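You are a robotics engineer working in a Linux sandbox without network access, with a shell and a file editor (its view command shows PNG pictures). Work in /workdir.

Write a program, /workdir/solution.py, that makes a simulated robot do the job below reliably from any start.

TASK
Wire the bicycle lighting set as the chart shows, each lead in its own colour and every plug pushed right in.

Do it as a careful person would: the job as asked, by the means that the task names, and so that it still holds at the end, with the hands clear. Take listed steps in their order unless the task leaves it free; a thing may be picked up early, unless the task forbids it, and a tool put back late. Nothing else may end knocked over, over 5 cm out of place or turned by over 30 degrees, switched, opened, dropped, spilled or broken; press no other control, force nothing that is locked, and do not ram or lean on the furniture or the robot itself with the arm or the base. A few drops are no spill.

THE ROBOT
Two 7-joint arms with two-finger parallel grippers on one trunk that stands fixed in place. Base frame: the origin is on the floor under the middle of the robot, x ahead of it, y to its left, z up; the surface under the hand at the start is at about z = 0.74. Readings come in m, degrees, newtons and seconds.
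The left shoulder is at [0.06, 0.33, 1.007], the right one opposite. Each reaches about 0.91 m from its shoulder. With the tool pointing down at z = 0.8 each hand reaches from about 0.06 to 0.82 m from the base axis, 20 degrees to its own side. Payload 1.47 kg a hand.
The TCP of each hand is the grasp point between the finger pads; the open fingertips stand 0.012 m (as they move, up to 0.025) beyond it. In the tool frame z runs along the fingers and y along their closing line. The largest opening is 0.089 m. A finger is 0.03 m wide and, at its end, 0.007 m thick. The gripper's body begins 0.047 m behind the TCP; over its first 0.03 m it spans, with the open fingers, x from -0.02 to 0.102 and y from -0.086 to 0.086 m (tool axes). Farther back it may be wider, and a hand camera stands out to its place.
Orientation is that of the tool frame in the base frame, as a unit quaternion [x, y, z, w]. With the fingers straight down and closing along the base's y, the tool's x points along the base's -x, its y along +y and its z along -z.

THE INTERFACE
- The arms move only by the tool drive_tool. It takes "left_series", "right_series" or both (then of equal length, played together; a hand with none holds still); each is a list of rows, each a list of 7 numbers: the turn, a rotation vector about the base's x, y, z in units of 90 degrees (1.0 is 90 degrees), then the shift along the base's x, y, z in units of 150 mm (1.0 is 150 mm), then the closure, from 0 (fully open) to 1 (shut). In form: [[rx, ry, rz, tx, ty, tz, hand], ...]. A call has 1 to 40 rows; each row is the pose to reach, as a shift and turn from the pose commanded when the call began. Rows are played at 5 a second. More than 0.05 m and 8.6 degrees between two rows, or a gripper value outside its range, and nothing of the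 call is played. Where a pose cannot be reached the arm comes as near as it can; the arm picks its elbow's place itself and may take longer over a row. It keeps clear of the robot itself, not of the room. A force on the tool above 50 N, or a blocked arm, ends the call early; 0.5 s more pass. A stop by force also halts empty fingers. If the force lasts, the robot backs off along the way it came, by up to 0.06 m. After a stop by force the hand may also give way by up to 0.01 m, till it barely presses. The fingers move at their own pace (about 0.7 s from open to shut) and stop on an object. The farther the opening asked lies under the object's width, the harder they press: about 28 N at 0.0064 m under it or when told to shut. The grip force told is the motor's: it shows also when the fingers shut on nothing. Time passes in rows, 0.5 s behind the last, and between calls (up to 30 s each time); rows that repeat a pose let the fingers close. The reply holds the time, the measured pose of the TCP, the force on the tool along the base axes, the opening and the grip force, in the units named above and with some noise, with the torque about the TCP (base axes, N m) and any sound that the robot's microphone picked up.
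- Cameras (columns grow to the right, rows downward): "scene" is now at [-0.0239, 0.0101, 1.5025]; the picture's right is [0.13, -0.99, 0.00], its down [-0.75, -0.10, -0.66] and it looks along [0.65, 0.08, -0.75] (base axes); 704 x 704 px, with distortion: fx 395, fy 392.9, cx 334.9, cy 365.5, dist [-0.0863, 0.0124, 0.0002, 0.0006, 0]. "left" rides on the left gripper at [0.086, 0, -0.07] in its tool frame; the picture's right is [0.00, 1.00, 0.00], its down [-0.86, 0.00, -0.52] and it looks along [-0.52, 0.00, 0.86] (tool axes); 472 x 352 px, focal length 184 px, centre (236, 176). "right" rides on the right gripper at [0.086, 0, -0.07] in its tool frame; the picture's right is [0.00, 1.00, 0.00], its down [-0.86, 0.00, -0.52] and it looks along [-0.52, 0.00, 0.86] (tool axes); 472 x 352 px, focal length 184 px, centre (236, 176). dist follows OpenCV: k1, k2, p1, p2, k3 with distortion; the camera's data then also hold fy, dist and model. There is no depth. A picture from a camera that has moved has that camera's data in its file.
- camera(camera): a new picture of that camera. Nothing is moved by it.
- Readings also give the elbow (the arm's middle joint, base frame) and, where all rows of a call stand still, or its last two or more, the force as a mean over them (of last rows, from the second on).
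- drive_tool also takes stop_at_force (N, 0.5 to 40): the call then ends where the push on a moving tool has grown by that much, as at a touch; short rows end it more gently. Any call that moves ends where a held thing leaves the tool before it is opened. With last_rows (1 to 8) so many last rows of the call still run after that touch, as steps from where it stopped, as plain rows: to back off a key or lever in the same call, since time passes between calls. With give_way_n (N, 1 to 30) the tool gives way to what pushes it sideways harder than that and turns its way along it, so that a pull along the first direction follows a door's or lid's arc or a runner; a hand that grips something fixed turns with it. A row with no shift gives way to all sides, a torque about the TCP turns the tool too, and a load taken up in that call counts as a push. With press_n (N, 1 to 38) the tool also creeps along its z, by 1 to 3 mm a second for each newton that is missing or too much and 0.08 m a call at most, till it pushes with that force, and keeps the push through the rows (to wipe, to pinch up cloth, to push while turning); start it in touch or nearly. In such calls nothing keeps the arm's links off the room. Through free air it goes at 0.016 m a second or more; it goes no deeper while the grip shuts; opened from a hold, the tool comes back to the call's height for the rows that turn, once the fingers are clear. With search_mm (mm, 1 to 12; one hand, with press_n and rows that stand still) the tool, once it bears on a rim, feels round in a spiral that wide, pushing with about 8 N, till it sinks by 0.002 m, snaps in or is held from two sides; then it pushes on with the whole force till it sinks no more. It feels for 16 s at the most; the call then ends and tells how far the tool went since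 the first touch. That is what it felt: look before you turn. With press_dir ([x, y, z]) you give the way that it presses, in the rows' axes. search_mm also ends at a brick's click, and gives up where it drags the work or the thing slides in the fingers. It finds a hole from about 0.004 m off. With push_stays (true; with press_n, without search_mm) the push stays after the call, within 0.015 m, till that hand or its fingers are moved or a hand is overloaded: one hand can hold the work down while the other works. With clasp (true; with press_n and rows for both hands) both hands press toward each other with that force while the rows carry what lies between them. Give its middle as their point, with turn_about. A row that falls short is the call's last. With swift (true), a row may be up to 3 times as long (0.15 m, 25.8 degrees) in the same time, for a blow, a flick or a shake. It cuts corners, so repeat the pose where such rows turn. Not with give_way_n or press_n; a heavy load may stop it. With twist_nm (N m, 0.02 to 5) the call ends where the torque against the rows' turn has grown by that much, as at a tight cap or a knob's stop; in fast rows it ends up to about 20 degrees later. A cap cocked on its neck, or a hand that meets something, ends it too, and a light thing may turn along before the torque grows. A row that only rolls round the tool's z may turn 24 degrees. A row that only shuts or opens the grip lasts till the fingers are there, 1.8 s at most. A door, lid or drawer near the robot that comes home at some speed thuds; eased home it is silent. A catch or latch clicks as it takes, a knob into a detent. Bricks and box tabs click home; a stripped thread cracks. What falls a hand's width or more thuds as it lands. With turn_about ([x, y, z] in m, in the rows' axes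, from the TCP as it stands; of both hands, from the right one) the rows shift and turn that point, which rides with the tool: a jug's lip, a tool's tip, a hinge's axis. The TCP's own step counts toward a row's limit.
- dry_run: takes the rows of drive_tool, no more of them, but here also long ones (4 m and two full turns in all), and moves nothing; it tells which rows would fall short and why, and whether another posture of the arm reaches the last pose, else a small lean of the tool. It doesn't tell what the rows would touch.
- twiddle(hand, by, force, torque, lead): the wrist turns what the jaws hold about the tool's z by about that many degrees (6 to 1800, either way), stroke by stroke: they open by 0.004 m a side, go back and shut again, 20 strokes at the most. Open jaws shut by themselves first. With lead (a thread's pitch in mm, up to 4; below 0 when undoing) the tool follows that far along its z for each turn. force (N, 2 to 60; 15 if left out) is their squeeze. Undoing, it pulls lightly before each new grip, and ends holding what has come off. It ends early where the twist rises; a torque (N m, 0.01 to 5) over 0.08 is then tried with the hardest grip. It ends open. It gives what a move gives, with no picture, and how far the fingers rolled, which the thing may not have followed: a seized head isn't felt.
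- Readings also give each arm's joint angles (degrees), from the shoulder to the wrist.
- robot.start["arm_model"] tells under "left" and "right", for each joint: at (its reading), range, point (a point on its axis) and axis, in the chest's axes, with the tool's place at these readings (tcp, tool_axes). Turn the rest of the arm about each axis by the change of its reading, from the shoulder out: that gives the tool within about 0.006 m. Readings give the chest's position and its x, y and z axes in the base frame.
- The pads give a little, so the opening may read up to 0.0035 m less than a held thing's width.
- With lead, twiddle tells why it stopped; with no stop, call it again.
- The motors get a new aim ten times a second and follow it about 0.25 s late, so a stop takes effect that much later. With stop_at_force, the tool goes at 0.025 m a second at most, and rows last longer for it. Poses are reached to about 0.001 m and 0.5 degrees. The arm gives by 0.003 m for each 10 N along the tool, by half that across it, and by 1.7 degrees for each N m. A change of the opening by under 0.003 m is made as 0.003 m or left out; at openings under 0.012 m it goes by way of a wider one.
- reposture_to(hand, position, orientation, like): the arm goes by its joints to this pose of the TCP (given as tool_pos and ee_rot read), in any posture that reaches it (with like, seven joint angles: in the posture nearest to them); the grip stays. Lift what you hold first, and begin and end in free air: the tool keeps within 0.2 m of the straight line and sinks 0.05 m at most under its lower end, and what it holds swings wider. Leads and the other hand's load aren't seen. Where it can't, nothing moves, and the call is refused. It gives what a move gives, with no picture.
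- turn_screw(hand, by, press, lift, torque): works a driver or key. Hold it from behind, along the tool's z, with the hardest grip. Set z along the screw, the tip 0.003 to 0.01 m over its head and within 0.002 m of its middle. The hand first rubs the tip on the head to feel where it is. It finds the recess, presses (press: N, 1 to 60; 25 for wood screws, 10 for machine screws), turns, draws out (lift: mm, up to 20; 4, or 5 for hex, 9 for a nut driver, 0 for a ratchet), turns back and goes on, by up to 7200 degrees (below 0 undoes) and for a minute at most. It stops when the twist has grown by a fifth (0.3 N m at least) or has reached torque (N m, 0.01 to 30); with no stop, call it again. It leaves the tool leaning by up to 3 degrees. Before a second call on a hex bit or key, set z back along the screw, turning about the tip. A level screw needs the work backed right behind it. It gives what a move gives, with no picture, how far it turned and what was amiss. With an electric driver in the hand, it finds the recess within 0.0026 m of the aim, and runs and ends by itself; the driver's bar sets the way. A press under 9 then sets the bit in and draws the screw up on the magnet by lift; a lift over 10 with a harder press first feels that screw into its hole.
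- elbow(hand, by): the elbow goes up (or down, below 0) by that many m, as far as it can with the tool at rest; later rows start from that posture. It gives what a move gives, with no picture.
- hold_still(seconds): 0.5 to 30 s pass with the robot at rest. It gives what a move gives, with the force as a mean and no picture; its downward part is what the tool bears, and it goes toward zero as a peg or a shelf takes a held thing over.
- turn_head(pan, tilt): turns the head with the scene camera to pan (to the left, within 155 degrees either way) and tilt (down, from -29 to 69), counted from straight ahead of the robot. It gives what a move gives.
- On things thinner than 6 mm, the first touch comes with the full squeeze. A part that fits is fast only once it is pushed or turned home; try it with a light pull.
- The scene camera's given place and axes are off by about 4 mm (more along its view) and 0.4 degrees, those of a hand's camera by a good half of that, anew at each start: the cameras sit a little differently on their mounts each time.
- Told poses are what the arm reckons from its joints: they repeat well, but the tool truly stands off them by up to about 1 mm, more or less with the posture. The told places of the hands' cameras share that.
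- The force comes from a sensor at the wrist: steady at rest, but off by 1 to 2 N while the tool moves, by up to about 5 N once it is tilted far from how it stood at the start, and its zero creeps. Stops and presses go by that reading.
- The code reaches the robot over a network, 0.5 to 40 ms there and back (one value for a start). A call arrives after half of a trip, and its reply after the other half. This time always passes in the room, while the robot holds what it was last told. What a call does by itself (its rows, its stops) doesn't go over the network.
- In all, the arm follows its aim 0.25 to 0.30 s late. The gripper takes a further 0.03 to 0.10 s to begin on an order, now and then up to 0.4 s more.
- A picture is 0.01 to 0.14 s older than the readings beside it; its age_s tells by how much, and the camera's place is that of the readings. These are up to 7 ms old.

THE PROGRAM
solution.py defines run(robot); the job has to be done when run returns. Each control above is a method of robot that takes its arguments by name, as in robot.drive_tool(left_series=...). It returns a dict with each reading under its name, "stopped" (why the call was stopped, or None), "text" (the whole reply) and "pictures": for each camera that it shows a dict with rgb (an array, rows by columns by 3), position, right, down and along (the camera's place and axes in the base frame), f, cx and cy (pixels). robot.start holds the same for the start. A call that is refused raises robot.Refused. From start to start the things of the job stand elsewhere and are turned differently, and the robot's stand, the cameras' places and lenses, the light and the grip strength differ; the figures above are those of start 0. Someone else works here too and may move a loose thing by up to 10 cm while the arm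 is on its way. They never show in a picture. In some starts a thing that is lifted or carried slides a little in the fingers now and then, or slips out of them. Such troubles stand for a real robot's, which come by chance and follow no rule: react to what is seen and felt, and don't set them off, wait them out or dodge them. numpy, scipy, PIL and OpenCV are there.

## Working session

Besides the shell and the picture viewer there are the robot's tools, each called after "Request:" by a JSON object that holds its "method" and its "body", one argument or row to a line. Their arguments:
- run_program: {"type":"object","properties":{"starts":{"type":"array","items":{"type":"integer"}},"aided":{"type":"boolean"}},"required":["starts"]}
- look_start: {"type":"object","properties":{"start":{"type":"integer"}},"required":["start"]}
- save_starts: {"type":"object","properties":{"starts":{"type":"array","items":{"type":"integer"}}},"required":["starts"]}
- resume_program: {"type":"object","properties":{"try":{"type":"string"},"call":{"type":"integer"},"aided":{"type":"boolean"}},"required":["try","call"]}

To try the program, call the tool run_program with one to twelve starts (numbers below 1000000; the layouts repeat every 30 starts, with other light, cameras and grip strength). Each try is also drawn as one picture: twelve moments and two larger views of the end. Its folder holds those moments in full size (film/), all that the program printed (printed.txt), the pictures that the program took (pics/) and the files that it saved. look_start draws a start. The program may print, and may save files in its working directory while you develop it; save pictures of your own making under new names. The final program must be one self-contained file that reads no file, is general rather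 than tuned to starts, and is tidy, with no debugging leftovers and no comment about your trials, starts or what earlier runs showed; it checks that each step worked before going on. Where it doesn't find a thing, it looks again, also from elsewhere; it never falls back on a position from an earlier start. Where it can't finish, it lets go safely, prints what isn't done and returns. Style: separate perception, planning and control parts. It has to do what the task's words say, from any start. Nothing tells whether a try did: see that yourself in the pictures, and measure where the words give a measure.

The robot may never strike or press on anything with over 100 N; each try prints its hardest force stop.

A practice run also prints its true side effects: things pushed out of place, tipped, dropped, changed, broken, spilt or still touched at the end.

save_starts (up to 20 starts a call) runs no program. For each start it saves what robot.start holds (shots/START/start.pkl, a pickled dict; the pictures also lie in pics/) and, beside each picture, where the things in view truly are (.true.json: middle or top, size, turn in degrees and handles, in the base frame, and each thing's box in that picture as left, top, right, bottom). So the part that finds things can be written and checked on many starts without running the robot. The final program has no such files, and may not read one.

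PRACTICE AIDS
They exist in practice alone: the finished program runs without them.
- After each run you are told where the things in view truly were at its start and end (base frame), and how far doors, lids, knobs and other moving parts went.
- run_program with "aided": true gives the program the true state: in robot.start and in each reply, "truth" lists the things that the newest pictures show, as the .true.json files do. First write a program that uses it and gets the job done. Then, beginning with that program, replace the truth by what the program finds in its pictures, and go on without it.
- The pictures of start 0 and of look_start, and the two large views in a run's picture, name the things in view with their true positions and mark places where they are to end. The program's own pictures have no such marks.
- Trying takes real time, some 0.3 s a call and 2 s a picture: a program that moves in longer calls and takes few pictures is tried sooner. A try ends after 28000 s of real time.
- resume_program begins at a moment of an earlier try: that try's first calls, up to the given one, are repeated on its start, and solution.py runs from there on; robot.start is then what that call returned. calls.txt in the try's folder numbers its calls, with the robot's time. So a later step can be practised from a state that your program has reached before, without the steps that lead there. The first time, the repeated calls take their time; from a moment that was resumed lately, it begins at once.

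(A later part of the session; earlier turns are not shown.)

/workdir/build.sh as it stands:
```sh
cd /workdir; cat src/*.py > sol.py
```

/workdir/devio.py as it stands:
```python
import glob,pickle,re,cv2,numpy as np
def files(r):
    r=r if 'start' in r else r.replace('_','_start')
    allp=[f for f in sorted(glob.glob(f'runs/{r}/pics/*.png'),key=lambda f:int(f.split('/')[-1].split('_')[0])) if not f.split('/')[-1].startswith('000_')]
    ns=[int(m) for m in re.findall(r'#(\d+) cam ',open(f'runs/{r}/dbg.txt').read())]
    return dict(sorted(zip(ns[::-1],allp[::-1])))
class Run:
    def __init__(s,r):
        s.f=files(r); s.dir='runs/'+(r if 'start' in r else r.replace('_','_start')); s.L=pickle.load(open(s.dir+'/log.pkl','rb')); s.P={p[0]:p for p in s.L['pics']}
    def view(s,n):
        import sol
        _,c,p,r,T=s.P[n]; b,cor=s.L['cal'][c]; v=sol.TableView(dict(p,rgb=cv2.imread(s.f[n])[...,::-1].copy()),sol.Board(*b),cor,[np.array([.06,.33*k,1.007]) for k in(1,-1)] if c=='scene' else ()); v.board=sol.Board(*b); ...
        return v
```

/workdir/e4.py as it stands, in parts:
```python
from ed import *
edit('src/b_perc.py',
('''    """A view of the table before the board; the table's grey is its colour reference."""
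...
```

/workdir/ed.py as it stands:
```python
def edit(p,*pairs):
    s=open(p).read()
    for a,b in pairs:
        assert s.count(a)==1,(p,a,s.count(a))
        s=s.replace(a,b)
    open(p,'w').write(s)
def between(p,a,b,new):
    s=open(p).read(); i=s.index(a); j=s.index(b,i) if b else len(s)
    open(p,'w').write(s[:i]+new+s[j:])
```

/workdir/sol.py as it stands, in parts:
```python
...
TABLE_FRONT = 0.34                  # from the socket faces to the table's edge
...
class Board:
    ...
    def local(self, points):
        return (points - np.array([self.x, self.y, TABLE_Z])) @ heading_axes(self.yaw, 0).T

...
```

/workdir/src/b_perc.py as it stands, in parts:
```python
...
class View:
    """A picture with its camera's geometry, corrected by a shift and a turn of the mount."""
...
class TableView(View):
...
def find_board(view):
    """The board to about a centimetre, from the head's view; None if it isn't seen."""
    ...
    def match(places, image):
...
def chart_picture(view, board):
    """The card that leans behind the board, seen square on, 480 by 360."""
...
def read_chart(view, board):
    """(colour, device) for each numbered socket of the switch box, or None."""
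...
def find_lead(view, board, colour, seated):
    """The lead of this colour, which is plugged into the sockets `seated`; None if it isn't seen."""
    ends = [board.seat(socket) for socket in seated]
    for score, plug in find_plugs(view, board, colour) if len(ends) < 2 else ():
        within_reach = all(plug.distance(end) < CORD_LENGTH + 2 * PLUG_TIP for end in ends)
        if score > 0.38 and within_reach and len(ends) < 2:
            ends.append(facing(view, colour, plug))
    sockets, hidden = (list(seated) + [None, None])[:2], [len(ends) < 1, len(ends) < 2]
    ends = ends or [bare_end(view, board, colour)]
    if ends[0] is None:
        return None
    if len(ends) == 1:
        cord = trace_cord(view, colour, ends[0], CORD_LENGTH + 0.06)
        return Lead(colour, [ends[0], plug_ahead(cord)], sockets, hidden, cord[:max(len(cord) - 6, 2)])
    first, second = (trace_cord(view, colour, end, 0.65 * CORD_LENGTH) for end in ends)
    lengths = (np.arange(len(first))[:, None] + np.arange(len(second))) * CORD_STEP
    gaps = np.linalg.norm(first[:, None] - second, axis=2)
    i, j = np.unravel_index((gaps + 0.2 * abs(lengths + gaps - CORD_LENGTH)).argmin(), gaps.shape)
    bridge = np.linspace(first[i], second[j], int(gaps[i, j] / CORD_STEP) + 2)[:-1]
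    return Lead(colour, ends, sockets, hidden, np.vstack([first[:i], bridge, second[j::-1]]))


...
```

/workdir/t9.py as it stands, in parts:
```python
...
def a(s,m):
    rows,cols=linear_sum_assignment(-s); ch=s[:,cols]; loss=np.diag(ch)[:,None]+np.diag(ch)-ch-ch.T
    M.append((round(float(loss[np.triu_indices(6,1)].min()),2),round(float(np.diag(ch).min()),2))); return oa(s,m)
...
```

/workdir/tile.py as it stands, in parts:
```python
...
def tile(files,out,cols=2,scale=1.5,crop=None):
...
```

```bash
cd /workdir; cat > e5.py <<'EOF'
from ed import *
edit('src/b_perc.py',
("""        if score > 0.38 and within_reach and len(ends) < 2:
""","""        at_edge = board.local(plug.position)[0] < 0.01 - TABLE_FRONT    # a cord looks thick there
        if score > (0.62 if at_edge else 0.38) and within_reach and len(ends) < 2:
"""))
EOF
python e5.py; sh build.sh; python - <<'EOF'
import re,glob,numpy as np
for d in sorted(glob.glob('runs/01[0124]_*')):
    cur=None;n=0
    for l in open(d+'/dbg.txt'):
        m=re.match(r'\s+#(\d+) ',l)
        if m: n=m.group(1)
        m=re.match(r'(wire|place) \[, \w+\((\w+), \S+ \((\S+),(\S+),(\S+) y(\S+)',l)
        if m: cur=np.array([float(x) for x in m.groups()[2:]]); c=m.group(2)
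        m=re.match(r'measure_plug .* -> \((\S+),(\S+),(\S+) y(\S+)',l)
        if m and cur is not None:
            p=np.array([float(x) for x in m.groups()])
            if np.hypot(*(p-cur)[:2])>9 and p[2]<749: print(d,n,c,(p-cur).round())
            cur=None
        if "isn't where" in l and 'plug' in l or 'has moved' in l: print(d,n,l.strip())
EOF
```

```text
runs/014_start3214 442 >>> trying again: the white plug isn't where it was seen
runs/014_start3214 450 >>> trying again: the white plug isn't where it was seen
```

Request:
{"method": "run_program", "body": {
  "starts": [40020,51370,62711,74052,85393,96734,108077,219408,330739,442070,553401,664732]
}}

```text
start 40020: the program ran to its end; ended at 1386 s after 702 calls; force stops 0; side effects: none; picture: runs/016_start40020/film.png
truly, at the start (base frame, m): red lead middle [0.422, 0.095, 0.744]; red plug middle [0.532, 0.159, 0.746], turned -74.0 degrees; red plug middle [0.551, 0.096, 0.746], turned -77.0 degrees; green lead middle [0.417, -0.306, 0.743]; green plug middle [0.529, -0.244, 0.746], turned -76.0 degrees; green plug middle [0.545, -0.308, 0.746], turned -76.0 degrees; white lead middle [0.371, 0.432, 0.743]; white plug middle [0.499, 0.432, 0.746], turned -105.0 degrees; white plug middle [0.482, 0.368, 0.746], turned -105.0 degrees; yellow lead middle [0.373, 0.048, 0.743]; yellow plug middle [0.498, 0.021, 0.747], turned -114.0 degrees; yellow plug middle [0.469, -0.037, 0.746], turned -115.0 degrees; blue lead middle [0.325, 0.304, 0.743]; blue plug middle [0.447, 0.266, 0.746], turned -122.0 degrees; blue plug middle [0.412, 0.21, 0.746], turned -122.0 degrees; orange lead middle [0.431, -0.051, 0.744]
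truly, at the end (base frame, m): red lead middle [0.487, 0.267, 0.757]; red plug middle [0.595, 0.4, 0.78], turned -89.0 degrees; red plug middle [0.594, 0.135, 0.779], turned -91.0 degrees; green lead middle [0.483, 0.181, 0.761]; green plug middle [0.595, 0.305, 0.78], turned -90.0 degrees; green plug middle [0.595, 0.067, 0.78], turned -90.0 degrees; white lead middle [0.473, 0.155, 0.757]; white plug middle [0.595, 0.21, 0.78], turned -90.0 degrees; white plug middle [0.595, 0.101, 0.779], turned -90.0 degrees; yellow lead middle [0.496, -0.003, 0.766]; yellow plug middle [0.594, -0.001, 0.78], turned -90.0 degrees; yellow plug middle [0.595, -0.11, 0.78], turned -91.0 degrees; blue lead middle [0.509, -0.077, 0.773]; blue plug middle [0.595, 0.033, 0.78], turned 91.0 degrees; blue plug middle [0.595, -0.205, 0.78], turned 89.0 degrees; orange lead middle [0.488, -0.169, 0.756]
3 setbacks; ['#288 trying again: the fingers met something beside the blue', '#397 trying again: the fingers met something beside the blue', "#468 trying again: the white cord isn't where it was seen"] ['#702 all leads are in'] calls 702 real 2175 sim 1385.5

start 51370: the program ran to its end; ended at 1179 s after 633 calls; force stops 0; side effects: none; picture: runs/016_start51370/film.png
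truly, at the start (base frame, m): red lead middle [0.408, 0.041, 0.745]; red plug middle [0.535, 0.049, 0.747], turned -101.0 degrees; red plug middle [0.523, -0.026, 0.746], turned -106.0 degrees; green lead middle [0.372, -0.467, 0.743]; green plug middle [0.487, -0.411, 0.746], turned -79.0 degrees; green plug middle [0.5, -0.476, 0.746], turned -79.0 degrees; white lead middle [0.378, 0.24, 0.743]; white plug middle [0.477, 0.322, 0.746], turned -65.0 degrees; white plug middle [0.505, 0.262, 0.746], turned -65.0 degrees; yellow lead middle [0.424, -0.164, 0.743]; yellow plug middle [0.53, -0.13, 0.746], turned -66.0 degrees; yellow plug middle [0.556, -0.19, 0.746], turned -66.0 degrees; blue lead middle [0.412, 0.059, 0.744]; blue plug middle [0.492, 0.161, 0.746], turned -56.0 degrees; blue plug middle [0.53, 0.107, 0.746], turned -55.0 degrees; orange lead middle [0.346, -0.234, 0.743]
truly, at the end (base frame, m): red lead middle [0.524, 0.129, 0.766]; red plug middle [0.595, 0.3, 0.78], turned 91.0 degrees; red plug middle [0.594, 0.035, 0.781], turned 91.0 degrees; green lead middle [0.483, 0.096, 0.764]; green plug middle [0.595, 0.205, 0.78], turned -90.0 degrees; green plug middle [0.594, -0.032, 0.78], turned -93.0 degrees; white lead middle [0.476, 0.062, 0.753]; white plug middle [0.595, 0.11, 0.78], turned -90.0 degrees; white plug middle [0.595, 0.001, 0.78], turned -90.0 degrees; yellow lead middle [0.483, -0.118, 0.757]; yellow plug middle [0.595, -0.101, 0.779], turned -90.0 degrees; yellow plug middle [0.595, -0.21, 0.779], turned -90.0 degrees; blue lead middle [0.533, -0.129, 0.775]; blue plug middle [0.595, -0.067, 0.779], turned -90.0 degrees; blue plug middle [0.594, -0.304, 0.78], turned -93.0 degrees; orange lead middle [0.487, -0.267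, 0.758]
1 setbacks; ["#262 trying again: the fingers can't get at the blue plug"] ['#633 all leads are in'] calls 633 real 2043 sim 1179.0

start 62711: the program ran to its end; ended at 1239 s after 630 calls; force stops 0; side effects: none; picture: runs/016_start62711/film.png
truly, at the start (base frame, m): red lead middle [0.487, 0.092, 0.744]; red plug middle [0.616, 0.085, 0.746], turned -109.0 degrees; red plug middle [0.594, 0.022, 0.746], turned -109.0 degrees; green lead middle [0.373, -0.441, 0.743]; green plug middle [0.464, -0.351, 0.746], turned -60.0 degrees; green plug middle [0.497, -0.408, 0.746], turned -60.0 degrees; white lead middle [0.451, 0.278, 0.743]; white plug middle [0.562, 0.34, 0.746], turned -75.0 degrees; white plug middle [0.58, 0.277, 0.746], turned -79.0 degrees; yellow lead middle [0.473, -0.21, 0.743]; yellow plug middle [0.556, -0.132, 0.746], turned -74.0 degrees; yellow plug middle [0.612, -0.184, 0.746], turned -66.0 degrees; blue lead middle [0.467, 0.16, 0.743]; blue plug middle [0.591, 0.192, 0.746], turned -92.0 degrees; blue plug middle [0.59, 0.126, 0.747], turned -90.0 degrees; orange lead middle [0.469, -0.243, 0.744]
truly, at the end (base frame, m): red lead middle [0.537, 0.167, 0.758]; red plug middle [0.645, 0.3, 0.78], turned -90.0 degrees; red plug middle [0.645, 0.035, 0.78], turned -90.0 degrees; green lead middle [0.532, 0.088, 0.761]; green plug middle [0.645, 0.205, 0.78], turned -89.0 degrees; green plug middle [0.644, -0.033, 0.779], turned -90.0 degrees; white lead middle [0.523, 0.06, 0.756]; white plug middle [0.644, 0.11, 0.779], turned -90.0 degrees; white plug middle [0.644, 0.001, 0.779], turned -90.0 degrees; yellow lead middle [0.524, -0.16, 0.757]; yellow plug middle [0.645, -0.101, 0.78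], turned -90.0 degrees; yellow plug middle [0.645, -0.21, 0.78], turned -90.0 degrees; blue lead middle [0.532, -0.185, 0.762]; blue plug middle [0.645, -0.067, 0.78], turned -90.0 degrees; blue plug middle [0.645, -0.305, 0.78], turned -90.0 degrees; orange lead middle [0.537, -0.268, 0.757]
1 setbacks; ["#437 trying again: the fingers can't get at the white plug"] ['#630 all leads are in'] calls 630 real 1949 sim 1238.5

start 74052: the program ran to its end; ended at 931 s after 519 calls; force stops 0; side effects: none; picture: runs/016_start74052/film.png
truly, at the start (base frame, m): red lead middle [0.499, 0.048, 0.747]; red plug middle [0.601, 0.122, 0.746], turned -66.0 degrees; red plug middle [0.628, 0.062, 0.746], turned -66.0 degrees; green lead middle [0.436, -0.336, 0.743]; green plug middle [0.564, -0.341, 0.746], turned -107.0 degrees; green plug middle [0.545, -0.404, 0.746], turned -107.0 degrees; white lead middle [0.476, 0.384, 0.743]; white plug middle [0.595, 0.431, 0.746], turned -83.0 degrees; white plug middle [0.603, 0.366, 0.746], turned -83.0 degrees; yellow lead middle [0.521, -0.011, 0.743]; yellow plug middle [0.645, -0.045, 0.746], turned -120.0 degrees; yellow plug middle [0.612, -0.102, 0.746], turned -120.0 degrees; blue lead middle [0.405, 0.16, 0.742]; blue plug middle [0.533, 0.156, 0.746], turned -107.0 degrees; blue plug middle [0.514, 0.092, 0.746], turned -107.0 degrees; orange lead middle [0.521, -0.198, 0.743]
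truly, at the end (base frame, m): red lead middle [0.587, 0.219, 0.761]; red plug middle [0.695, 0.35, 0.78], turned -89.0 degrees; red plug middle [0.695, 0.085, 0.78], turned -90.0 degrees; green lead middle [0.582, 0.138, 0.762]; green plug middle [0.695, 0.255, 0.78], turned -90.0 degrees; green plug middle [0.695, 0.017, 0.78], turned -90.0 degrees; white lead middle [0.573, 0.104, 0.758]; white plug middle [0.695, 0.16, 0.78], turned -90.0 degrees; white plug middle [0.695, 0.051, 0.78], turned -90.0 degrees; yellow lead middle [0.574, -0.112, 0.757]; yellow plug middle [0.695, -0.051, 0.779], turned -90.0 degrees; yellow plug middle [0.695, -0.16, 0.78], turned -90.0 degrees; blue lead middle [0.582, -0.137, 0.761]; blue plug middle [0.695, -0.017, 0.779], turned -90.0 degrees; blue plug middle [0.695, -0.255, 0.78], turned -90.0 degrees; orange lead middle [0.587, -0.218, 0.758]
0 setbacks; [] ['#519 all leads are in'] calls 519 real 1435 sim 931.2

start 85393: the program ran to its end; ended at 285 s after 66 calls; force stops 0; side effects: none; picture: runs/016_start85393/film.png
truly, at the start (base frame, m): red lead middle [0.466, 0.037, 0.743]; red plug middle [0.573, 0.117, 0.746], turned -68.0 degrees; red plug middle [0.588, 0.05, 0.746], turned -66.0 degrees; green lead middle [0.34, -0.225, 0.74]; green plug middle [0.463, -0.19, 0.746], turned -89.0 degrees; green plug middle [0.464, -0.256, 0.746], turned -89.0 degrees; white lead middle [0.359, 0.386, 0.742]; white plug middle [0.483, 0.416, 0.746], turned -91.0 degrees; white plug middle [0.482, 0.35, 0.746], turned -91.0 degrees; yellow lead middle [0.421, -0.07, 0.745]; yellow plug middle [0.511, 0.026, 0.747], turned -56.0 degrees; yellow plug middle [0.541, -0.035, 0.747], turned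 -59.0 degrees; blue lead middle [0.421, 0.259, 0.743]; blue plug middle [0.549, 0.254, 0.746], turned -107.0 degrees; blue plug middle [0.53, 0.191, 0.746], turned -107.0 degrees; orange lead middle [0.461, -0.113, 0.743]
truly, at the end (base frame, m): red lead middle [0.466, 0.037, 0.743]; red plug middle [0.573, 0.117, 0.746], turned -68.0 degrees; red plug middle [0.588, 0.05, 0.746], turned -66.0 degrees; green lead middle [0.34, -0.225, 0.74]; green plug middle [0.463, -0.19, 0.746], turned -89.0 degrees; green plug middle [0.464, -0.256, 0.746], turned -89.0 degrees; white lead middle [0.359, 0.386, 0.742]; white plug middle [0.483, 0.416, 0.746], turned -91.0 degrees; white plug middle [0.482, 0.35, 0.746], turned -91.0 degrees; yellow lead middle [0.421, -0.07, 0.745]; yellow plug middle [0.511, 0.026, 0.747], turned -56.0 degrees; yellow plug middle [0.541, -0.035, 0.747], turned -59.0 degrees; blue lead middle [0.421, 0.259, 0.743]; blue plug middle [0.549, 0.254, 0.746], turned -107.0 degrees; blue plug middle [0.53, 0.191, 0.746], turned -107.0 degrees; orange lead middle [0.461, -0.113, 0.743]
8 setbacks; ["#50 trying again: the board and its chart couldn't be made o", "#58 trying again: the board and its chart couldn't be made o", "#66 trying again: the board and its chart couldn't be made o"] ['#66 not done: red, orange, yellow, green, blue, white'] calls 66 real 603 sim 284.7

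start 96734: the program ran to its end; ended at 1142 s after 590 calls; force stops 0; side effects: none; picture: runs/016_start96734/film.png
truly, at the start (base frame, m): red lead middle [0.485, 0.124, 0.743]; red plug middle [0.61, 0.154, 0.746], turned -91.0 degrees; red plug middle [0.609, 0.088, 0.746], turned -91.0 degrees; green lead middle [0.424, -0.27, 0.743]; green plug middle [0.546, -0.23, 0.746], turned -87.0 degrees; green plug middle [0.55, -0.296, 0.746], turned -87.0 degrees; white lead middle [0.544, 0.431, 0.743]; white plug middle [0.671, 0.418, 0.746], turned -111.0 degrees; white plug middle [0.648, 0.356, 0.746], turned -111.0 degrees; yellow lead middle [0.486, -0.029, 0.743]; yellow plug middle [0.614, -0.022, 0.746], turned -102.0 degrees; yellow plug middle [0.6, -0.086, 0.746], turned -102.0 degrees; blue lead middle [0.465, 0.273, 0.743]; blue plug middle [0.593, 0.272, 0.746], turned -105.0 degrees; blue plug middle [0.575, 0.208, 0.746], turned -105.0 degrees; orange lead middle [0.53, -0.24, 0.744]
truly, at the end (base frame, m): red lead middle [0.587, 0.218, 0.758]; red plug middle [0.695, 0.35, 0.78], turned -90.0 degrees; red plug middle [0.695, 0.085, 0.78], turned -90.0 degrees; green lead middle [0.582, 0.136, 0.761]; green plug middle [0.695, 0.255, 0.779], turned -90.0 degrees; green plug middle [0.695, 0.017, 0.78], turned -90.0 degrees; white lead middle [0.574, 0.116, 0.758]; white plug middle [0.695, 0.16, 0.78], turned -90.0 degrees; white plug middle [0.695, 0.051, 0.78], turned -90.0 degrees; yellow lead middle [0.574, -0.11, 0.757]; yellow plug middle [0.695, -0.051, 0.78], turned -90.0 degrees; yellow plug middle [0.695, -0.16, 0.78], turned -90.0 degrees; blue lead middle [0.582, -0.136, 0.761]; blue plug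 middle [0.695, -0.017, 0.78], turned -90.0 degrees; blue plug middle [0.695, -0.255, 0.779], turned -91.0 degrees; orange lead middle [0.586, -0.214, 0.759]
0 setbacks; [] ['#590 all leads are in'] calls 590 real 1717 sim 1142.0

start 108077: the program ran to its end; ended at 1334 s after 687 calls; force stops 0; side effects: none; picture: runs/016_start108077/film.png
truly, at the start (base frame, m): red lead middle [0.494, 0.136, 0.744]; red plug middle [0.617, 0.172, 0.746], turned -88.0 degrees; red plug middle [0.62, 0.106, 0.746], turned -88.0 degrees; green lead middle [0.352, -0.224, 0.742]; green plug middle [0.477, -0.19, 0.746], turned -93.0 degrees; green plug middle [0.474, -0.258, 0.746], turned -89.0 degrees; white lead middle [0.407, 0.34, 0.743]; white plug middle [0.513, 0.413, 0.746], turned -70.0 degrees; white plug middle [0.535, 0.35, 0.746], turned -70.0 degrees; yellow lead middle [0.426, -0.023, 0.743]; yellow plug middle [0.544, 0.028, 0.746], turned -82.0 degrees; yellow plug middle [0.554, -0.037, 0.746], turned -82.0 degrees; blue lead middle [0.403, 0.172, 0.743]; blue plug middle [0.526, 0.207, 0.746], turned -89.0 degrees; blue plug middle [0.527, 0.141, 0.746], turned -89.0 degrees; orange lead middle [0.425, -0.137, 0.743]
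truly, at the end (base frame, m): red lead middle [0.536, 0.267, 0.758]; red plug middle [0.645, 0.4, 0.78], turned -89.0 degrees; red plug middle [0.643, 0.135, 0.78], turned -91.0 degrees; green lead middle [0.532, 0.187, 0.758]; green plug middle [0.645, 0.305, 0.779], turned -89.0 degrees; green plug middle [0.645, 0.067, 0.779], turned -90.0 degrees; white lead middle [0.523, 0.16, 0.758]; white plug middle [0.644, 0.21, 0.779], turned -90.0 degrees; white plug middle [0.645, 0.101, 0.779], turned -90.0 degrees; yellow lead middle [0.526, -0.074, 0.757]; yellow plug middle [0.645, -0.001, 0.78], turned -90.0 degrees; yellow plug middle [0.645, -0.11, 0.78], turned -90.0 degrees; blue lead middle [0.532, -0.084, 0.761]; blue plug middle [0.645, 0.033, 0.78], turned -90.0 degrees; blue plug middle [0.645, -0.205, 0.779], turned -90.0 degrees; orange lead middle [0.537, -0.168, 0.76]
0 setbacks; [] ['#687 all leads are in'] calls 687 real 2027 sim 1333.5

start 219408: the program ran to its end; ended at 1216 s after 627 calls; force stops 0; side effects: none; picture: runs/016_start219408/film.png
truly, at the start (base frame, m): red lead middle [0.402, 0.037, 0.744]; red plug middle [0.492, 0.121, 0.746], turned -69.0 degrees; red plug middle [0.535, 0.059, 0.746], turned -63.0 degrees; green lead middle [0.428, -0.331, 0.743]; green plug middle [0.556, -0.333, 0.746], turned -105.0 degrees; green plug middle [0.539, -0.396, 0.746], turned -105.0 degrees; white lead middle [0.345, 0.423, 0.743]; white plug middle [0.473, 0.427, 0.746], turned -103.0 degrees; white plug middle [0.458, 0.362, 0.746], turned -103.0 degrees; yellow lead middle [0.379, 0.012, 0.743]; yellow plug middle [0.505, -0.017, 0.747], turned -108.0 degrees; yellow plug middle [0.473, -0.074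, 0.746], turned -116.0 degrees; blue lead middle [0.35, 0.247, 0.743]; blue plug middle [0.462, 0.309, 0.746], turned -76.0 degrees; blue plug middle [0.478, 0.245, 0.746], turned -76.0 degrees; orange lead middle [0.351, -0.222, 0.743]
truly, at the end (base frame, m): red lead middle [0.487, 0.267, 0.758]; red plug middle [0.595, 0.4, 0.779], turned -90.0 degrees; red plug middle [0.594, 0.135, 0.779], turned -91.0 degrees; green lead middle [0.481, 0.187, 0.762]; green plug middle [0.593, 0.305, 0.78], turned -90.0 degrees; green plug middle [0.595, 0.067, 0.78], turned -90.0 degrees; white lead middle [0.474, 0.153, 0.757]; white plug middle [0.595, 0.21, 0.779], turned -90.0 degrees; white plug middle [0.595, 0.101, 0.78], turned -90.0 degrees; yellow lead middle [0.474, -0.064, 0.756]; yellow plug middle [0.595, -0.001, 0.78], turned -90.0 degrees; yellow plug middle [0.595, -0.11, 0.779], turned -90.0 degrees; blue lead middle [0.482, -0.086, 0.76]; blue plug middle [0.595, 0.033, 0.78], turned -90.0 degrees; blue plug middle [0.595, -0.205, 0.78], turned -90.0 degrees; orange lead middle [0.487, -0.168, 0.759]
2 setbacks; ["#296 trying again: the white cord isn't where it was seen", "#311 trying again: the white cord isn't where it was seen"] ['#627 all leads are in'] calls 627 real 1912 sim 1215.6

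start 330739: the program ran to its end; ended at 284 s after 66 calls; force stops 0; side effects: none; picture: runs/016_start330739/film.png
truly, at the start (base frame, m): red lead middle [0.383, 0.083, 0.743]; red plug middle [0.488, 0.157, 0.746], turned -70.0 degrees; red plug middle [0.51, 0.095, 0.746], turned -70.0 degrees; green lead middle [0.332, -0.264, 0.743]; green plug middle [0.43, -0.182, 0.747], turned -64.0 degrees; green plug middle [0.458, -0.242, 0.747], turned -65.0 degrees; white lead middle [0.36, 0.369, 0.744]; white plug middle [0.461, 0.446, 0.746], turned -67.0 degrees; white plug middle [0.487, 0.386, 0.746], turned -69.0 degrees; yellow lead middle [0.391, -0.114, 0.743]; yellow plug middle [0.487, -0.03, 0.746], turned -61.0 degrees; yellow plug middle [0.518, -0.088, 0.746], turned -66.0 degrees; blue lead middle [0.447, 0.319, 0.743]; blue plug middle [0.568, 0.357, 0.746], turned -90.0 degrees; blue plug middle [0.572, 0.291, 0.746], turned -88.0 degrees; orange lead middle [0.432, -0.211, 0.744]
truly, at the end (base frame, m): red lead middle [0.383, 0.083, 0.743]; red plug middle [0.488, 0.157, 0.746], turned -70.0 degrees; red plug middle [0.51, 0.095, 0.746], turned -70.0 degrees; green lead middle [0.332, -0.264, 0.743]; green plug middle [0.43, -0.182, 0.747], turned -64.0 degrees; green plug middle [0.458, -0.242, 0.747], turned -65.0 degrees; white lead middle [0.36, 0.369, 0.744]; white plug middle [0.461, 0.446, 0.746], turned -67.0 degrees; white plug middle [0.487, 0.386, 0.746], turned -69.0 degrees; yellow lead middle [0.391, -0.114, 0.743]; yellow plug middle [0.487, -0.03, 0.746], turned -61.0 degrees; yellow plug middle [0.518, -0.088, 0.746], turned -66.0 degrees; blue lead middle [0.447, 0.319, 0.743]; blue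 plug middle [0.568, 0.357, 0.746], turned -90.0 degrees; blue plug middle [0.572, 0.291, 0.746], turned -88.0 degrees; orange lead middle [0.432, -0.211, 0.744]
8 setbacks; ["#50 trying again: the board and its chart couldn't be made o", "#58 trying again: the board and its chart couldn't be made o", "#66 trying again: the board and its chart couldn't be made o"] ['#66 not done: red, orange, yellow, green, blue, white'] calls 66 real 609 sim 284.2

start 442070: the program ran to its end; ended at 1660 s after 845 calls; force stops 0; side effects: none; picture: runs/016_start442070/film.png
truly, at the start (base frame, m): red lead middle [0.46, 0.073, 0.744]; red plug middle [0.581, 0.12, 0.746], turned -84.0 degrees; red plug middle [0.587, 0.054, 0.747], turned -84.0 degrees; green lead middle [0.535, -0.302, 0.743]; green plug middle [0.663, -0.293, 0.746], turned -101.0 degrees; green plug middle [0.65, -0.358, 0.746], turned -101.0 degrees; white lead middle [0.427, 0.434, 0.743]; white plug middle [0.552, 0.408, 0.746], turned -117.0 degrees; white plug middle [0.523, 0.349, 0.746], turned -117.0 degrees; yellow lead middle [0.484, -0.002, 0.744]; yellow plug middle [0.612, -0.013, 0.746], turned -108.0 degrees; yellow plug middle [0.59, -0.076, 0.746], turned -107.0 degrees; blue lead middle [0.501, 0.288, 0.743]; blue plug middle [0.629, 0.28, 0.746], turned -108.0 degrees; blue plug middle [0.608, 0.218, 0.746], turned -108.0 degrees; orange lead middle [0.378, -0.11, 0.738]
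truly, at the end (base frame, m): red lead middle [0.587, 0.27, 0.759]; red plug middle [0.695, 0.4, 0.78], turned -89.0 degrees; red plug middle [0.695, 0.135, 0.78], turned -90.0 degrees; green lead middle [0.582, 0.189, 0.76]; green plug middle [0.695, 0.305, 0.78], turned -90.0 degrees; green plug middle [0.695, 0.067, 0.78], turned -90.0 degrees; white lead middle [0.574, 0.159, 0.756]; white plug middle [0.695, 0.21, 0.78], turned -90.0 degrees; white plug middle [0.695, 0.101, 0.78], turned -90.0 degrees; yellow lead middle [0.574, -0.056, 0.758]; yellow plug middle [0.695, -0.001, 0.78], turned -90.0 degrees; yellow plug middle [0.695, -0.11, 0.78], turned -90.0 degrees; blue lead middle [0.582, -0.088, 0.762]; blue plug middle [0.695, 0.033, 0.78], turned -90.0 degrees; blue plug middle [0.695, -0.205, 0.78], turned -90.0 degrees; orange lead middle [0.587, -0.167, 0.758]
1 setbacks; ['#87 trying again: the fingers met something beside the orang'] ['#845 all leads are in'] calls 845 real 2362 sim 1659.6

start 553401: the program ran to its end; ended at 1538 s after 798 calls; force stops 0; side effects: none; picture: runs/016_start553401/film.png
truly, at the start (base frame, m): red lead middle [0.485, 0.027, 0.743]; red plug middle [0.613, 0.043, 0.746], turned -98.0 degrees; red plug middle [0.604, -0.022, 0.746], turned -98.0 degrees; green lead middle [0.381, -0.23, 0.743]; green plug middle [0.497, -0.175, 0.746], turned -80.0 degrees; green plug middle [0.509, -0.24, 0.746], turned -80.0 degrees; white lead middle [0.492, 0.446, 0.743]; white plug middle [0.618, 0.473, 0.746], turned -93.0 degrees; white plug middle [0.615, 0.407, 0.746], turned -93.0 degrees; yellow lead middle [0.417, 0.013, 0.744]; yellow plug middle [0.546, 0.018, 0.746], turned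 -102.0 degrees; yellow plug middle [0.531, -0.046, 0.746], turned -103.0 degrees; blue lead middle [0.471, 0.19, 0.743]; blue plug middle [0.588, 0.244, 0.746], turned -80.0 degrees; blue plug middle [0.599, 0.179, 0.746], turned -80.0 degrees; orange lead middle [0.485, -0.185, 0.744]
truly, at the end (base frame, m): red lead middle [0.537, 0.27, 0.757]; red plug middle [0.645, 0.4, 0.78], turned -90.0 degrees; red plug middle [0.645, 0.135, 0.78], turned -91.0 degrees; green lead middle [0.531, 0.186, 0.761]; green plug middle [0.645, 0.305, 0.779], turned -90.0 degrees; green plug middle [0.644, 0.068, 0.78], turned -93.0 degrees; white lead middle [0.523, 0.16, 0.757]; white plug middle [0.645, 0.21, 0.779], turned -90.0 degrees; white plug middle [0.645, 0.101, 0.779], turned -90.0 degrees; yellow lead middle [0.523, -0.059, 0.757]; yellow plug middle [0.644, -0.002, 0.78], turned -87.0 degrees; yellow plug middle [0.645, -0.11, 0.78], turned -90.0 degrees; blue lead middle [0.532, -0.086, 0.761]; blue plug middle [0.645, 0.033, 0.779], turned -90.0 degrees; blue plug middle [0.645, -0.205, 0.78], turned -90.0 degrees; orange lead middle [0.537, -0.167, 0.759]
0 setbacks; [] ['#798 all leads are in'] calls 798 real 2280 sim 1538.2

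start 664732: the program ran to its end; ended at 1018 s after 540 calls; force stops 0; side effects: none; picture: runs/016_start664732/film.png
truly, at the start (base frame, m): red lead middle [0.448, -0.005, 0.744]; red plug middle [0.575, 0.004, 0.746], turned -99.0 degrees; red plug middle [0.564, -0.061, 0.746], turned -99.0 degrees; green lead middle [0.428, -0.457, 0.743]; green plug middle [0.556, -0.47, 0.746], turned -110.0 degrees; green plug middle [0.533, -0.532, 0.746], turned -110.0 degrees; white lead middle [0.387, 0.313, 0.743]; white plug middle [0.515, 0.299, 0.746], turned -111.0 degrees; white plug middle [0.491, 0.237, 0.746], turned -111.0 degrees; yellow lead middle [0.426, -0.166, 0.743]; yellow plug middle [0.542, -0.112, 0.746], turned -80.0 degrees; yellow plug middle [0.554, -0.177, 0.746], turned -80.0 degrees; blue lead middle [0.418, 0.051, 0.743]; blue plug middle [0.534, 0.107, 0.746], turned -79.0 degrees; blue plug middle [0.546, 0.042, 0.747], turned -79.0 degrees; orange lead middle [0.473, -0.342, 0.743]
truly, at the end (base frame, m): red lead middle [0.537, 0.119, 0.758]; red plug middle [0.645, 0.25, 0.78], turned -90.0 degrees; red plug middle [0.645, -0.015, 0.78], turned -91.0 degrees; green lead middle [0.532, 0.038, 0.761]; green plug middle [0.645, 0.155, 0.779], turned -90.0 degrees; green plug middle [0.645, -0.083, 0.78], turned -90.0 degrees; white lead middle [0.523, 0.008, 0.758]; white plug middle [0.645, 0.06, 0.78], turned -90.0 degrees; white plug middle [0.645, -0.049, 0.78], turned -90.0 degrees; yellow lead middle [0.526, -0.225, 0.756]; yellow plug middle [0.645, -0.151, 0.78], turned -90.0 degrees; yellow plug middle [0.645, -0.26, 0.779], turned -90.0 degrees; blue lead middle [0.532, -0.235, 0.762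]; blue plug middle [0.644, -0.117, 0.78], turned -90.0 degrees; blue plug middle [0.645, -0.355, 0.78], turned -90.0 degrees; orange lead middle [0.537, -0.317, 0.76]
0 setbacks; [] ['#540 all leads are in'] calls 540 real 1596 sim 1017.6
```

```bash
cd /workdir; cat t9.py; python - <<'EOF'
from t8 import *
ims=[]
for r in('016_85393','016_330739'):
    R=Run(r); ns=[n for n,p in R.P.items() if p[1]=='scene'][:4]
    for n in ns:
        v=View(dict(R.P[n][2],rgb=cv2.imread(R.f[n])[...,::-1].copy())); B=find_board(v); print(r,n,B)
        if n==ns[0]: ims.append(cv2.resize(v.rgb[130:490,110:590,::-1].copy(),(480,360)))
        if B and n in ns[:3]: ims.append(chart_picture(v,B)[...,::-1].copy()); print(read_chart(v,B))
tile(ims,'v/a.png',4,1)
EOF
```

```text
import sys,json,cv2,numpy as np,glob,time,os
from sol import *
import sol
from devio import *
oa=sol.assign; M=[]
def a(s,m):
    rows,cols=linear_sum_assignment(-s); ch=s[:,cols]; loss=np.diag(ch)[:,None]+np.diag(ch)-ch-ch.T
    M.append((round(float(loss[np.triu_indices(6,1)].min()),2),round(float(np.diag(ch).min()),2))); return oa(s,m)
sol.assign=a
RIGHT=[('red','DYNAMO'),('white','SPEEDOMETER'),('green','BATTERY'),('blue','HORN'),('yellow','FRONT LAMP'),('orange','REAR LAMP')]
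fs=sorted(glob.glob('runs/010_start5/pics/0*scene.png'))[1:]+[sorted(glob.glob(d+'/pics/0*scene.png'))[1] for d in sorted(glob.glob('runs/0*')) if len(glob.glob(d+'/pics/0*scene.png'))>1][-18:]+sorted(glob.glob('shots/*/pics/000_scene.png'))
for f in fs:
    p=json.load(open(f[:-4]+'.json')); p['rgb']=cv2.imread(f)[...,::-1].copy()
    v=View(p); b=find_board(v); M.clear(); t=time.time()
    r=b and read_chart(v,b); print(f,'OK' if r==RIGHT else r,M,round(time.time()-t,1))
for d in sorted(glob.glob('runs/010*')):
    R=Run(d[5:])
    if R.L['cal']['left'][0] is None: continue
    inks=[]; M.clear()
    for side,ss in(('left',DEVICE_SOCKETS[:3]),('right',DEVICE_SOCKETS[3:])):
        n=min(k for k,p in R.P.items() if p[1]==side); v=R.view(n); inks+=[label_ink(v,v.board,s) for s in ss]
    print(d,read_words(inks,list(DEVICES.values())),M)
016_85393 4 Board(x=np.float64(0.6660000000000001), y=np.float64(0.05800000000000033), yaw=np.float64(0.0))
None
016_85393 6 Board(x=np.float64(0.6640000000000001), y=np.float64(0.05800000000000033), yaw=np.float64(0.0))
None
016_85393 8 Board(x=np.float64(0.6640000000000001), y=np.float64(0.05600000000000033), yaw=np.float64(0.0))
None
016_85393 10 Board(x=np.float64(0.6680000000000001), y=np.float64(0.05800000000000033), yaw=np.float64(0.0))
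016_330739 4 Board(x=np.float64(0.6180000000000001), y=np.float64(0.06200000000000033), yaw=np.float64(0.0))
None
016_330739 6 Board(x=np.float64(0.6160000000000001), y=np.float64(0.06000000000000033), yaw=np.float64(0.3))
None
016_330739 8 Board(x=np.float64(0.6160000000000001), y=np.float64(0.06000000000000033), yaw=np.float64(0.0))
None
016_330739 10 Board(x=np.float64(0.6180000000000001), y=np.float64(0.06000000000000033), yaw=np.float64(0.0))
```

View /workdir/v/a.png

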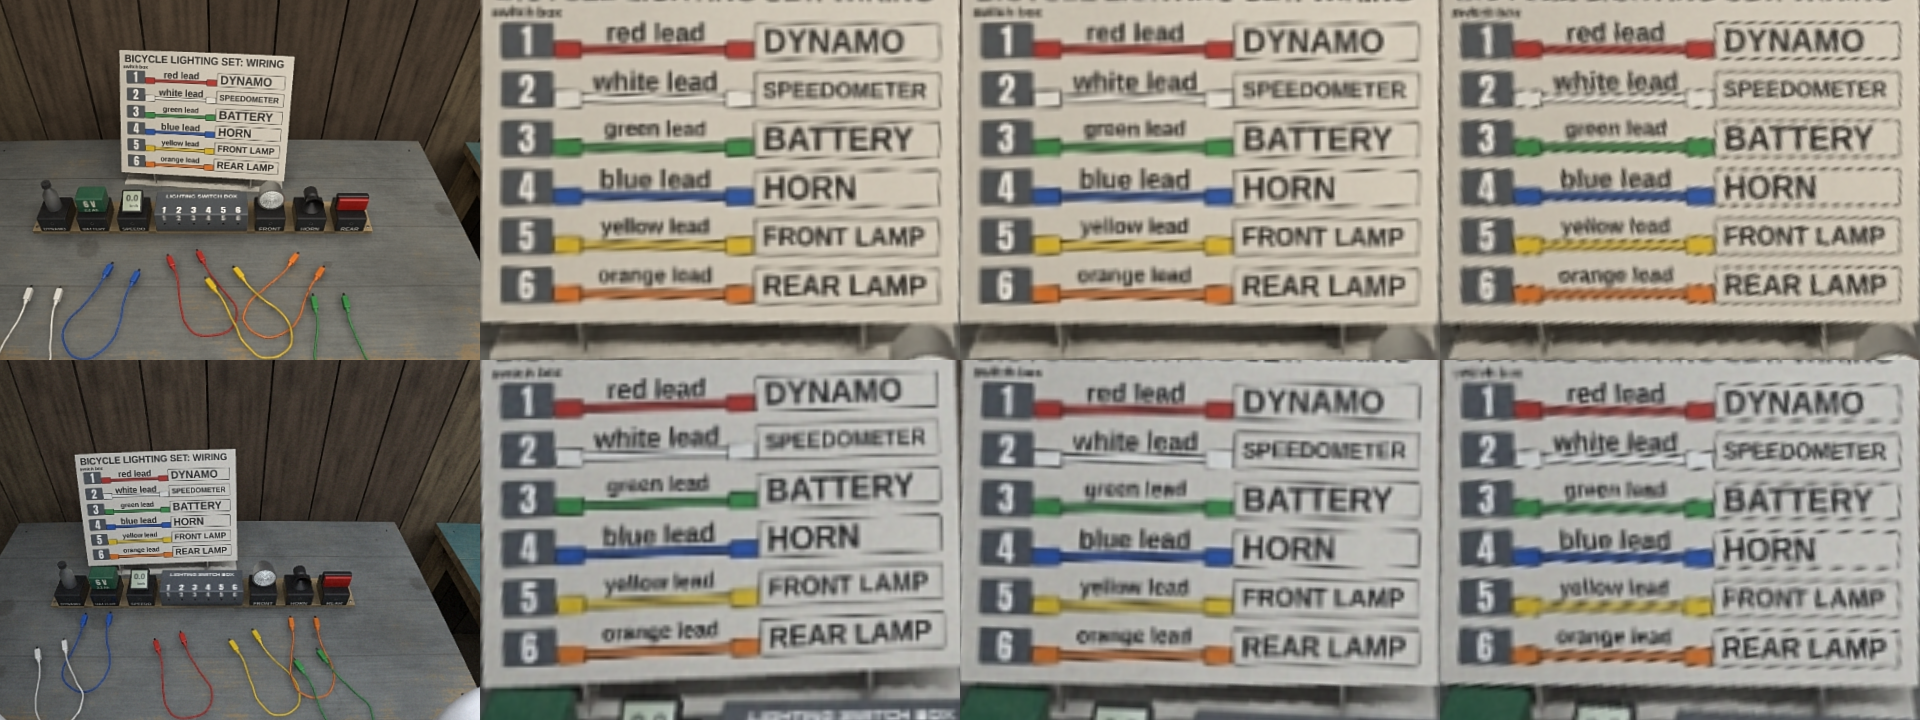

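```bash
cd /workdir; python lg.py 016_108077 0 9999 g | cut -c1-420; python lg.py 016_219408 0 9999 g | cut -c1-420
```

```text
 => chart: 1 - red - DYNAMO => chart: 2 - white - SPEEDOMETER => chart: 3 - green - BATTERY => chart: 4 - blue - HORN => chart: 5 - yellow - FRONT LAMP => chart: 6 - orange - REAR LAMP
S41 W(red, left0/72, (619,174,746 y2), 0  True short [-1.6  0.7  0.4] gap-0.00125 => red plug is in
S72 S(red left0/72 (573,144,745 y-27) end (528,144,773 y-13) 
S95 P(red, left1/-40, (564,117,746 y-59), (565,121,746 y-29) 
S119 P(red, left1/-40, (567,125,746 y-51), (565,91,746 y-29) 
S143 P(red, left1/-40, (566,96,746 y-56), (535,106,746 y-29) 
S167 P(red, left1/-40, (546,117,746 y-68), (580,256,746 y-9) 
S191 W(red, left0/72, (582,258,746 y-10), 3  True short [1.1 0.8 0.1] gap0.0005 => red plug is in
S222 W(yellow, right0/20, (556,-33,746 y7), 9  True short [-0.1  1.3  0. ] gap0.0005 => yellow plug is in
S253 W(yellow, left0/20, (548,30,746 y22), 7  True short [0.3 0.8 0. ] gap-0.0005 => yellow plug is in
S285 S(green left0/20 (278,-199,742 y64) end (334,-15,773 y99) 
S309 W(green, left0/40, (473,132,746 y45), 1 H True short [-0.5  0.7  0.6] gap-0.00075 => green plug is in
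S341 W(green, right0/20, (538,53,746 y-57), 5  True short [1.4 1.6 0.2] gap2.602e-18 => green plug is in
S372 S(orange right0/20 (347,-136,742 y-87) end (367,-163,773 y-102) 
S396 W(orange, right0/20, (567,-151,746 y-13), 8  True short [ 0.1  1.5 -0.1] gap-0.00025 => orange plug is in
S427 W(orange, right0/58, (560,-230,746 y-39), 11  True short [ 1.1  1.4 -0.2] gap-0.0005 => orange plug is in
S458 S(blue right0/20 (330,173,742 y-87) end (379,-184,773 y-92) 
S482 W(blue, right0/20, (568,-135,746 y-3), 6  True short [-0.5  1.7 -0.1] gap0.00025 => blue plug is in
S513 W(blue, right0/40, (577,-193,746 y-33), 10  True short [-0.4  1.5  1.5] gap0.00075 => blue plug is in
S545 S(white left0/20 (336,309,742 y118) end (347,-107,773 y155) 
S569 W(white, left0/40, (413,84,746 y55), 2  True short [0.3 0.8 0.4] gap0.00025 => white plug is in
S601 W(white, left0/72, (528,38,746 y-44), 4  True short [-2.   0.9  1.2] gap-0.00025 => white plug is in
S601 inspect [] gap-0.001 gap-0.00075 gap2.602e-18 gap0.0005 gap2.602e-18 gap-0.00025 gap-0.00025 gap-0.00025 gap-0.00025 gap2.602e-18 gap0.00025 gap-0.00025 => all leads are in
 => chart: 1 - red - DYNAMO => chart: 2 - white - SPEEDOMETER => chart: 3 - green - BATTERY => chart: 4 - blue - HORN => chart: 5 - yellow - FRONT LAMP => chart: 6 - orange - REAR LAMP
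S41 S(yellow left0/20 (304,30,742 y95) end (331,-132,773 y136) 
S65 W(yellow, right0/40, (530,-119,746 y3), 9  True short [-1.2 -0.1  0.9] gap0.0005 => yellow plug is in
S98 W(yellow, left0/20, (480,-20,746 y24), 7  True short [-0.8  0.9  0.2] gap-0.00075 => yellow plug is in
S130 W(orange, left0/20, (459,-153,746 y17), 8  True short [-0.8  0.7 -0.2] gap-0.00075 => orange plug is in
S162 W(orange, right0/40, (486,-213,746 y-41), 11  True short [-0.4  0.4  0.1] gap2.602e-18 => orange plug is in
S194 S(blue right0/20 (281,205,742 y-53) end (331,-199,773 y-67)  short1.6
S218 W(blue, left0/20, (499,-109,746 y11), 6 HL True short [-3.2  0.6  3. ] gap-0.00025 => blue plug is in
S253 W(blue, right0/40, (523,-236,746 y-51), 10  True short [-0.2  0.4 -0.2] gap0.00025 => blue plug is in
S284 S(white left1/20 (314,434,742 y-132) end (328,205,773 y-95) => the white cord isn't where it was seen
S299 S(white left1/20 (321,461,742 y-150) end (375,263,773 y-170) => the white cord isn't where it was seen
S314 S(white left0/20 (344,376,742 y179) end (383,150,773 y176) 
S338 W(white, right0/20, (496,150,746 y-6), 4  True short [0.1 0.2 0.3] gap2.602e-18 => white plug is in
S369 W(white, left0/40, (480,378,746 y64), 2  True short [-1.   0.8  0.1] gap0.00075 => white plug is in
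S400 S(red left0/20 (337,-11,742 y122) end (328,295,773 y92) 
S424 W(red, left0/40, (526,255,746 y1), 3  True short [-0.6  0.8  0.2] gap0.00025 => red plug is in
S456 W(red, left0/58, (523,328,746 y35), 0  True short [-2.9  0.8  1.3] gap-0.00025 => red plug is in
S489 S(green right0/20 (351,-310,742 y-105) end (318,-147,773 y-12) 
S513 W(green, left0/40, (318,53,746 y76), 1  True short [-0.5  0.7 -0.2] gap0.001 => green plug is in
S543 W(green, right0/20, (447,59,746 y-55), 5  True short [-0.8  0.1  0.2] gap2.602e-18 => green plug is in
S543 inspect [] gap-0.0005 gap0.0005 gap0.00025 gap-0.0005 gap-0.0005 gap-0.001 gap2.602e-18 gap-0.00075 gap-0.00125 gap2.602e-18 gap0.00025 gap0.00025 => all leads are in
```

```bash
cd /workdir; ls; wc -l src/*.py; cat build.sh; cat stub.py
```

```text
__pycache__
build.sh
cal.pkl
dev.py
dev_trace.py
devio.py
devlib.py
e1.py
e2.py
e3.py
e4.py
e5.py
ed.py
exp.py
geo1.py
geo2.py
kin.py
lg.py
mont.py
pics
runs
scenes.py
shots
show.py
sol.py
solution.py
src
src_010
src_011
src_012
start0
stats.py
stub.py
t1.py
t10.py
t11.py
t12.py
t13.py
t14.py
t15.py
t16.py
t17.py
t18.py
t19.py
t2.py
t3.py
t4.py
t5.py
t6.py
t7.py
t8.py
t9.py
t_board.py
t_cal.py
t_chart.py
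t_col.py
tile.py
v
  155 src/a_head.py
  649 src/b_perc.py
  510 src/c_plan.py
  196 src/d_ctrl.py
  336 src/e_job.py
 1846 total
cd /workdir; cat src/*.py > sol.py
import sys; sys.path.insert(0,'/workdir')
import dev
def run(robot): dev.run(robot)
```

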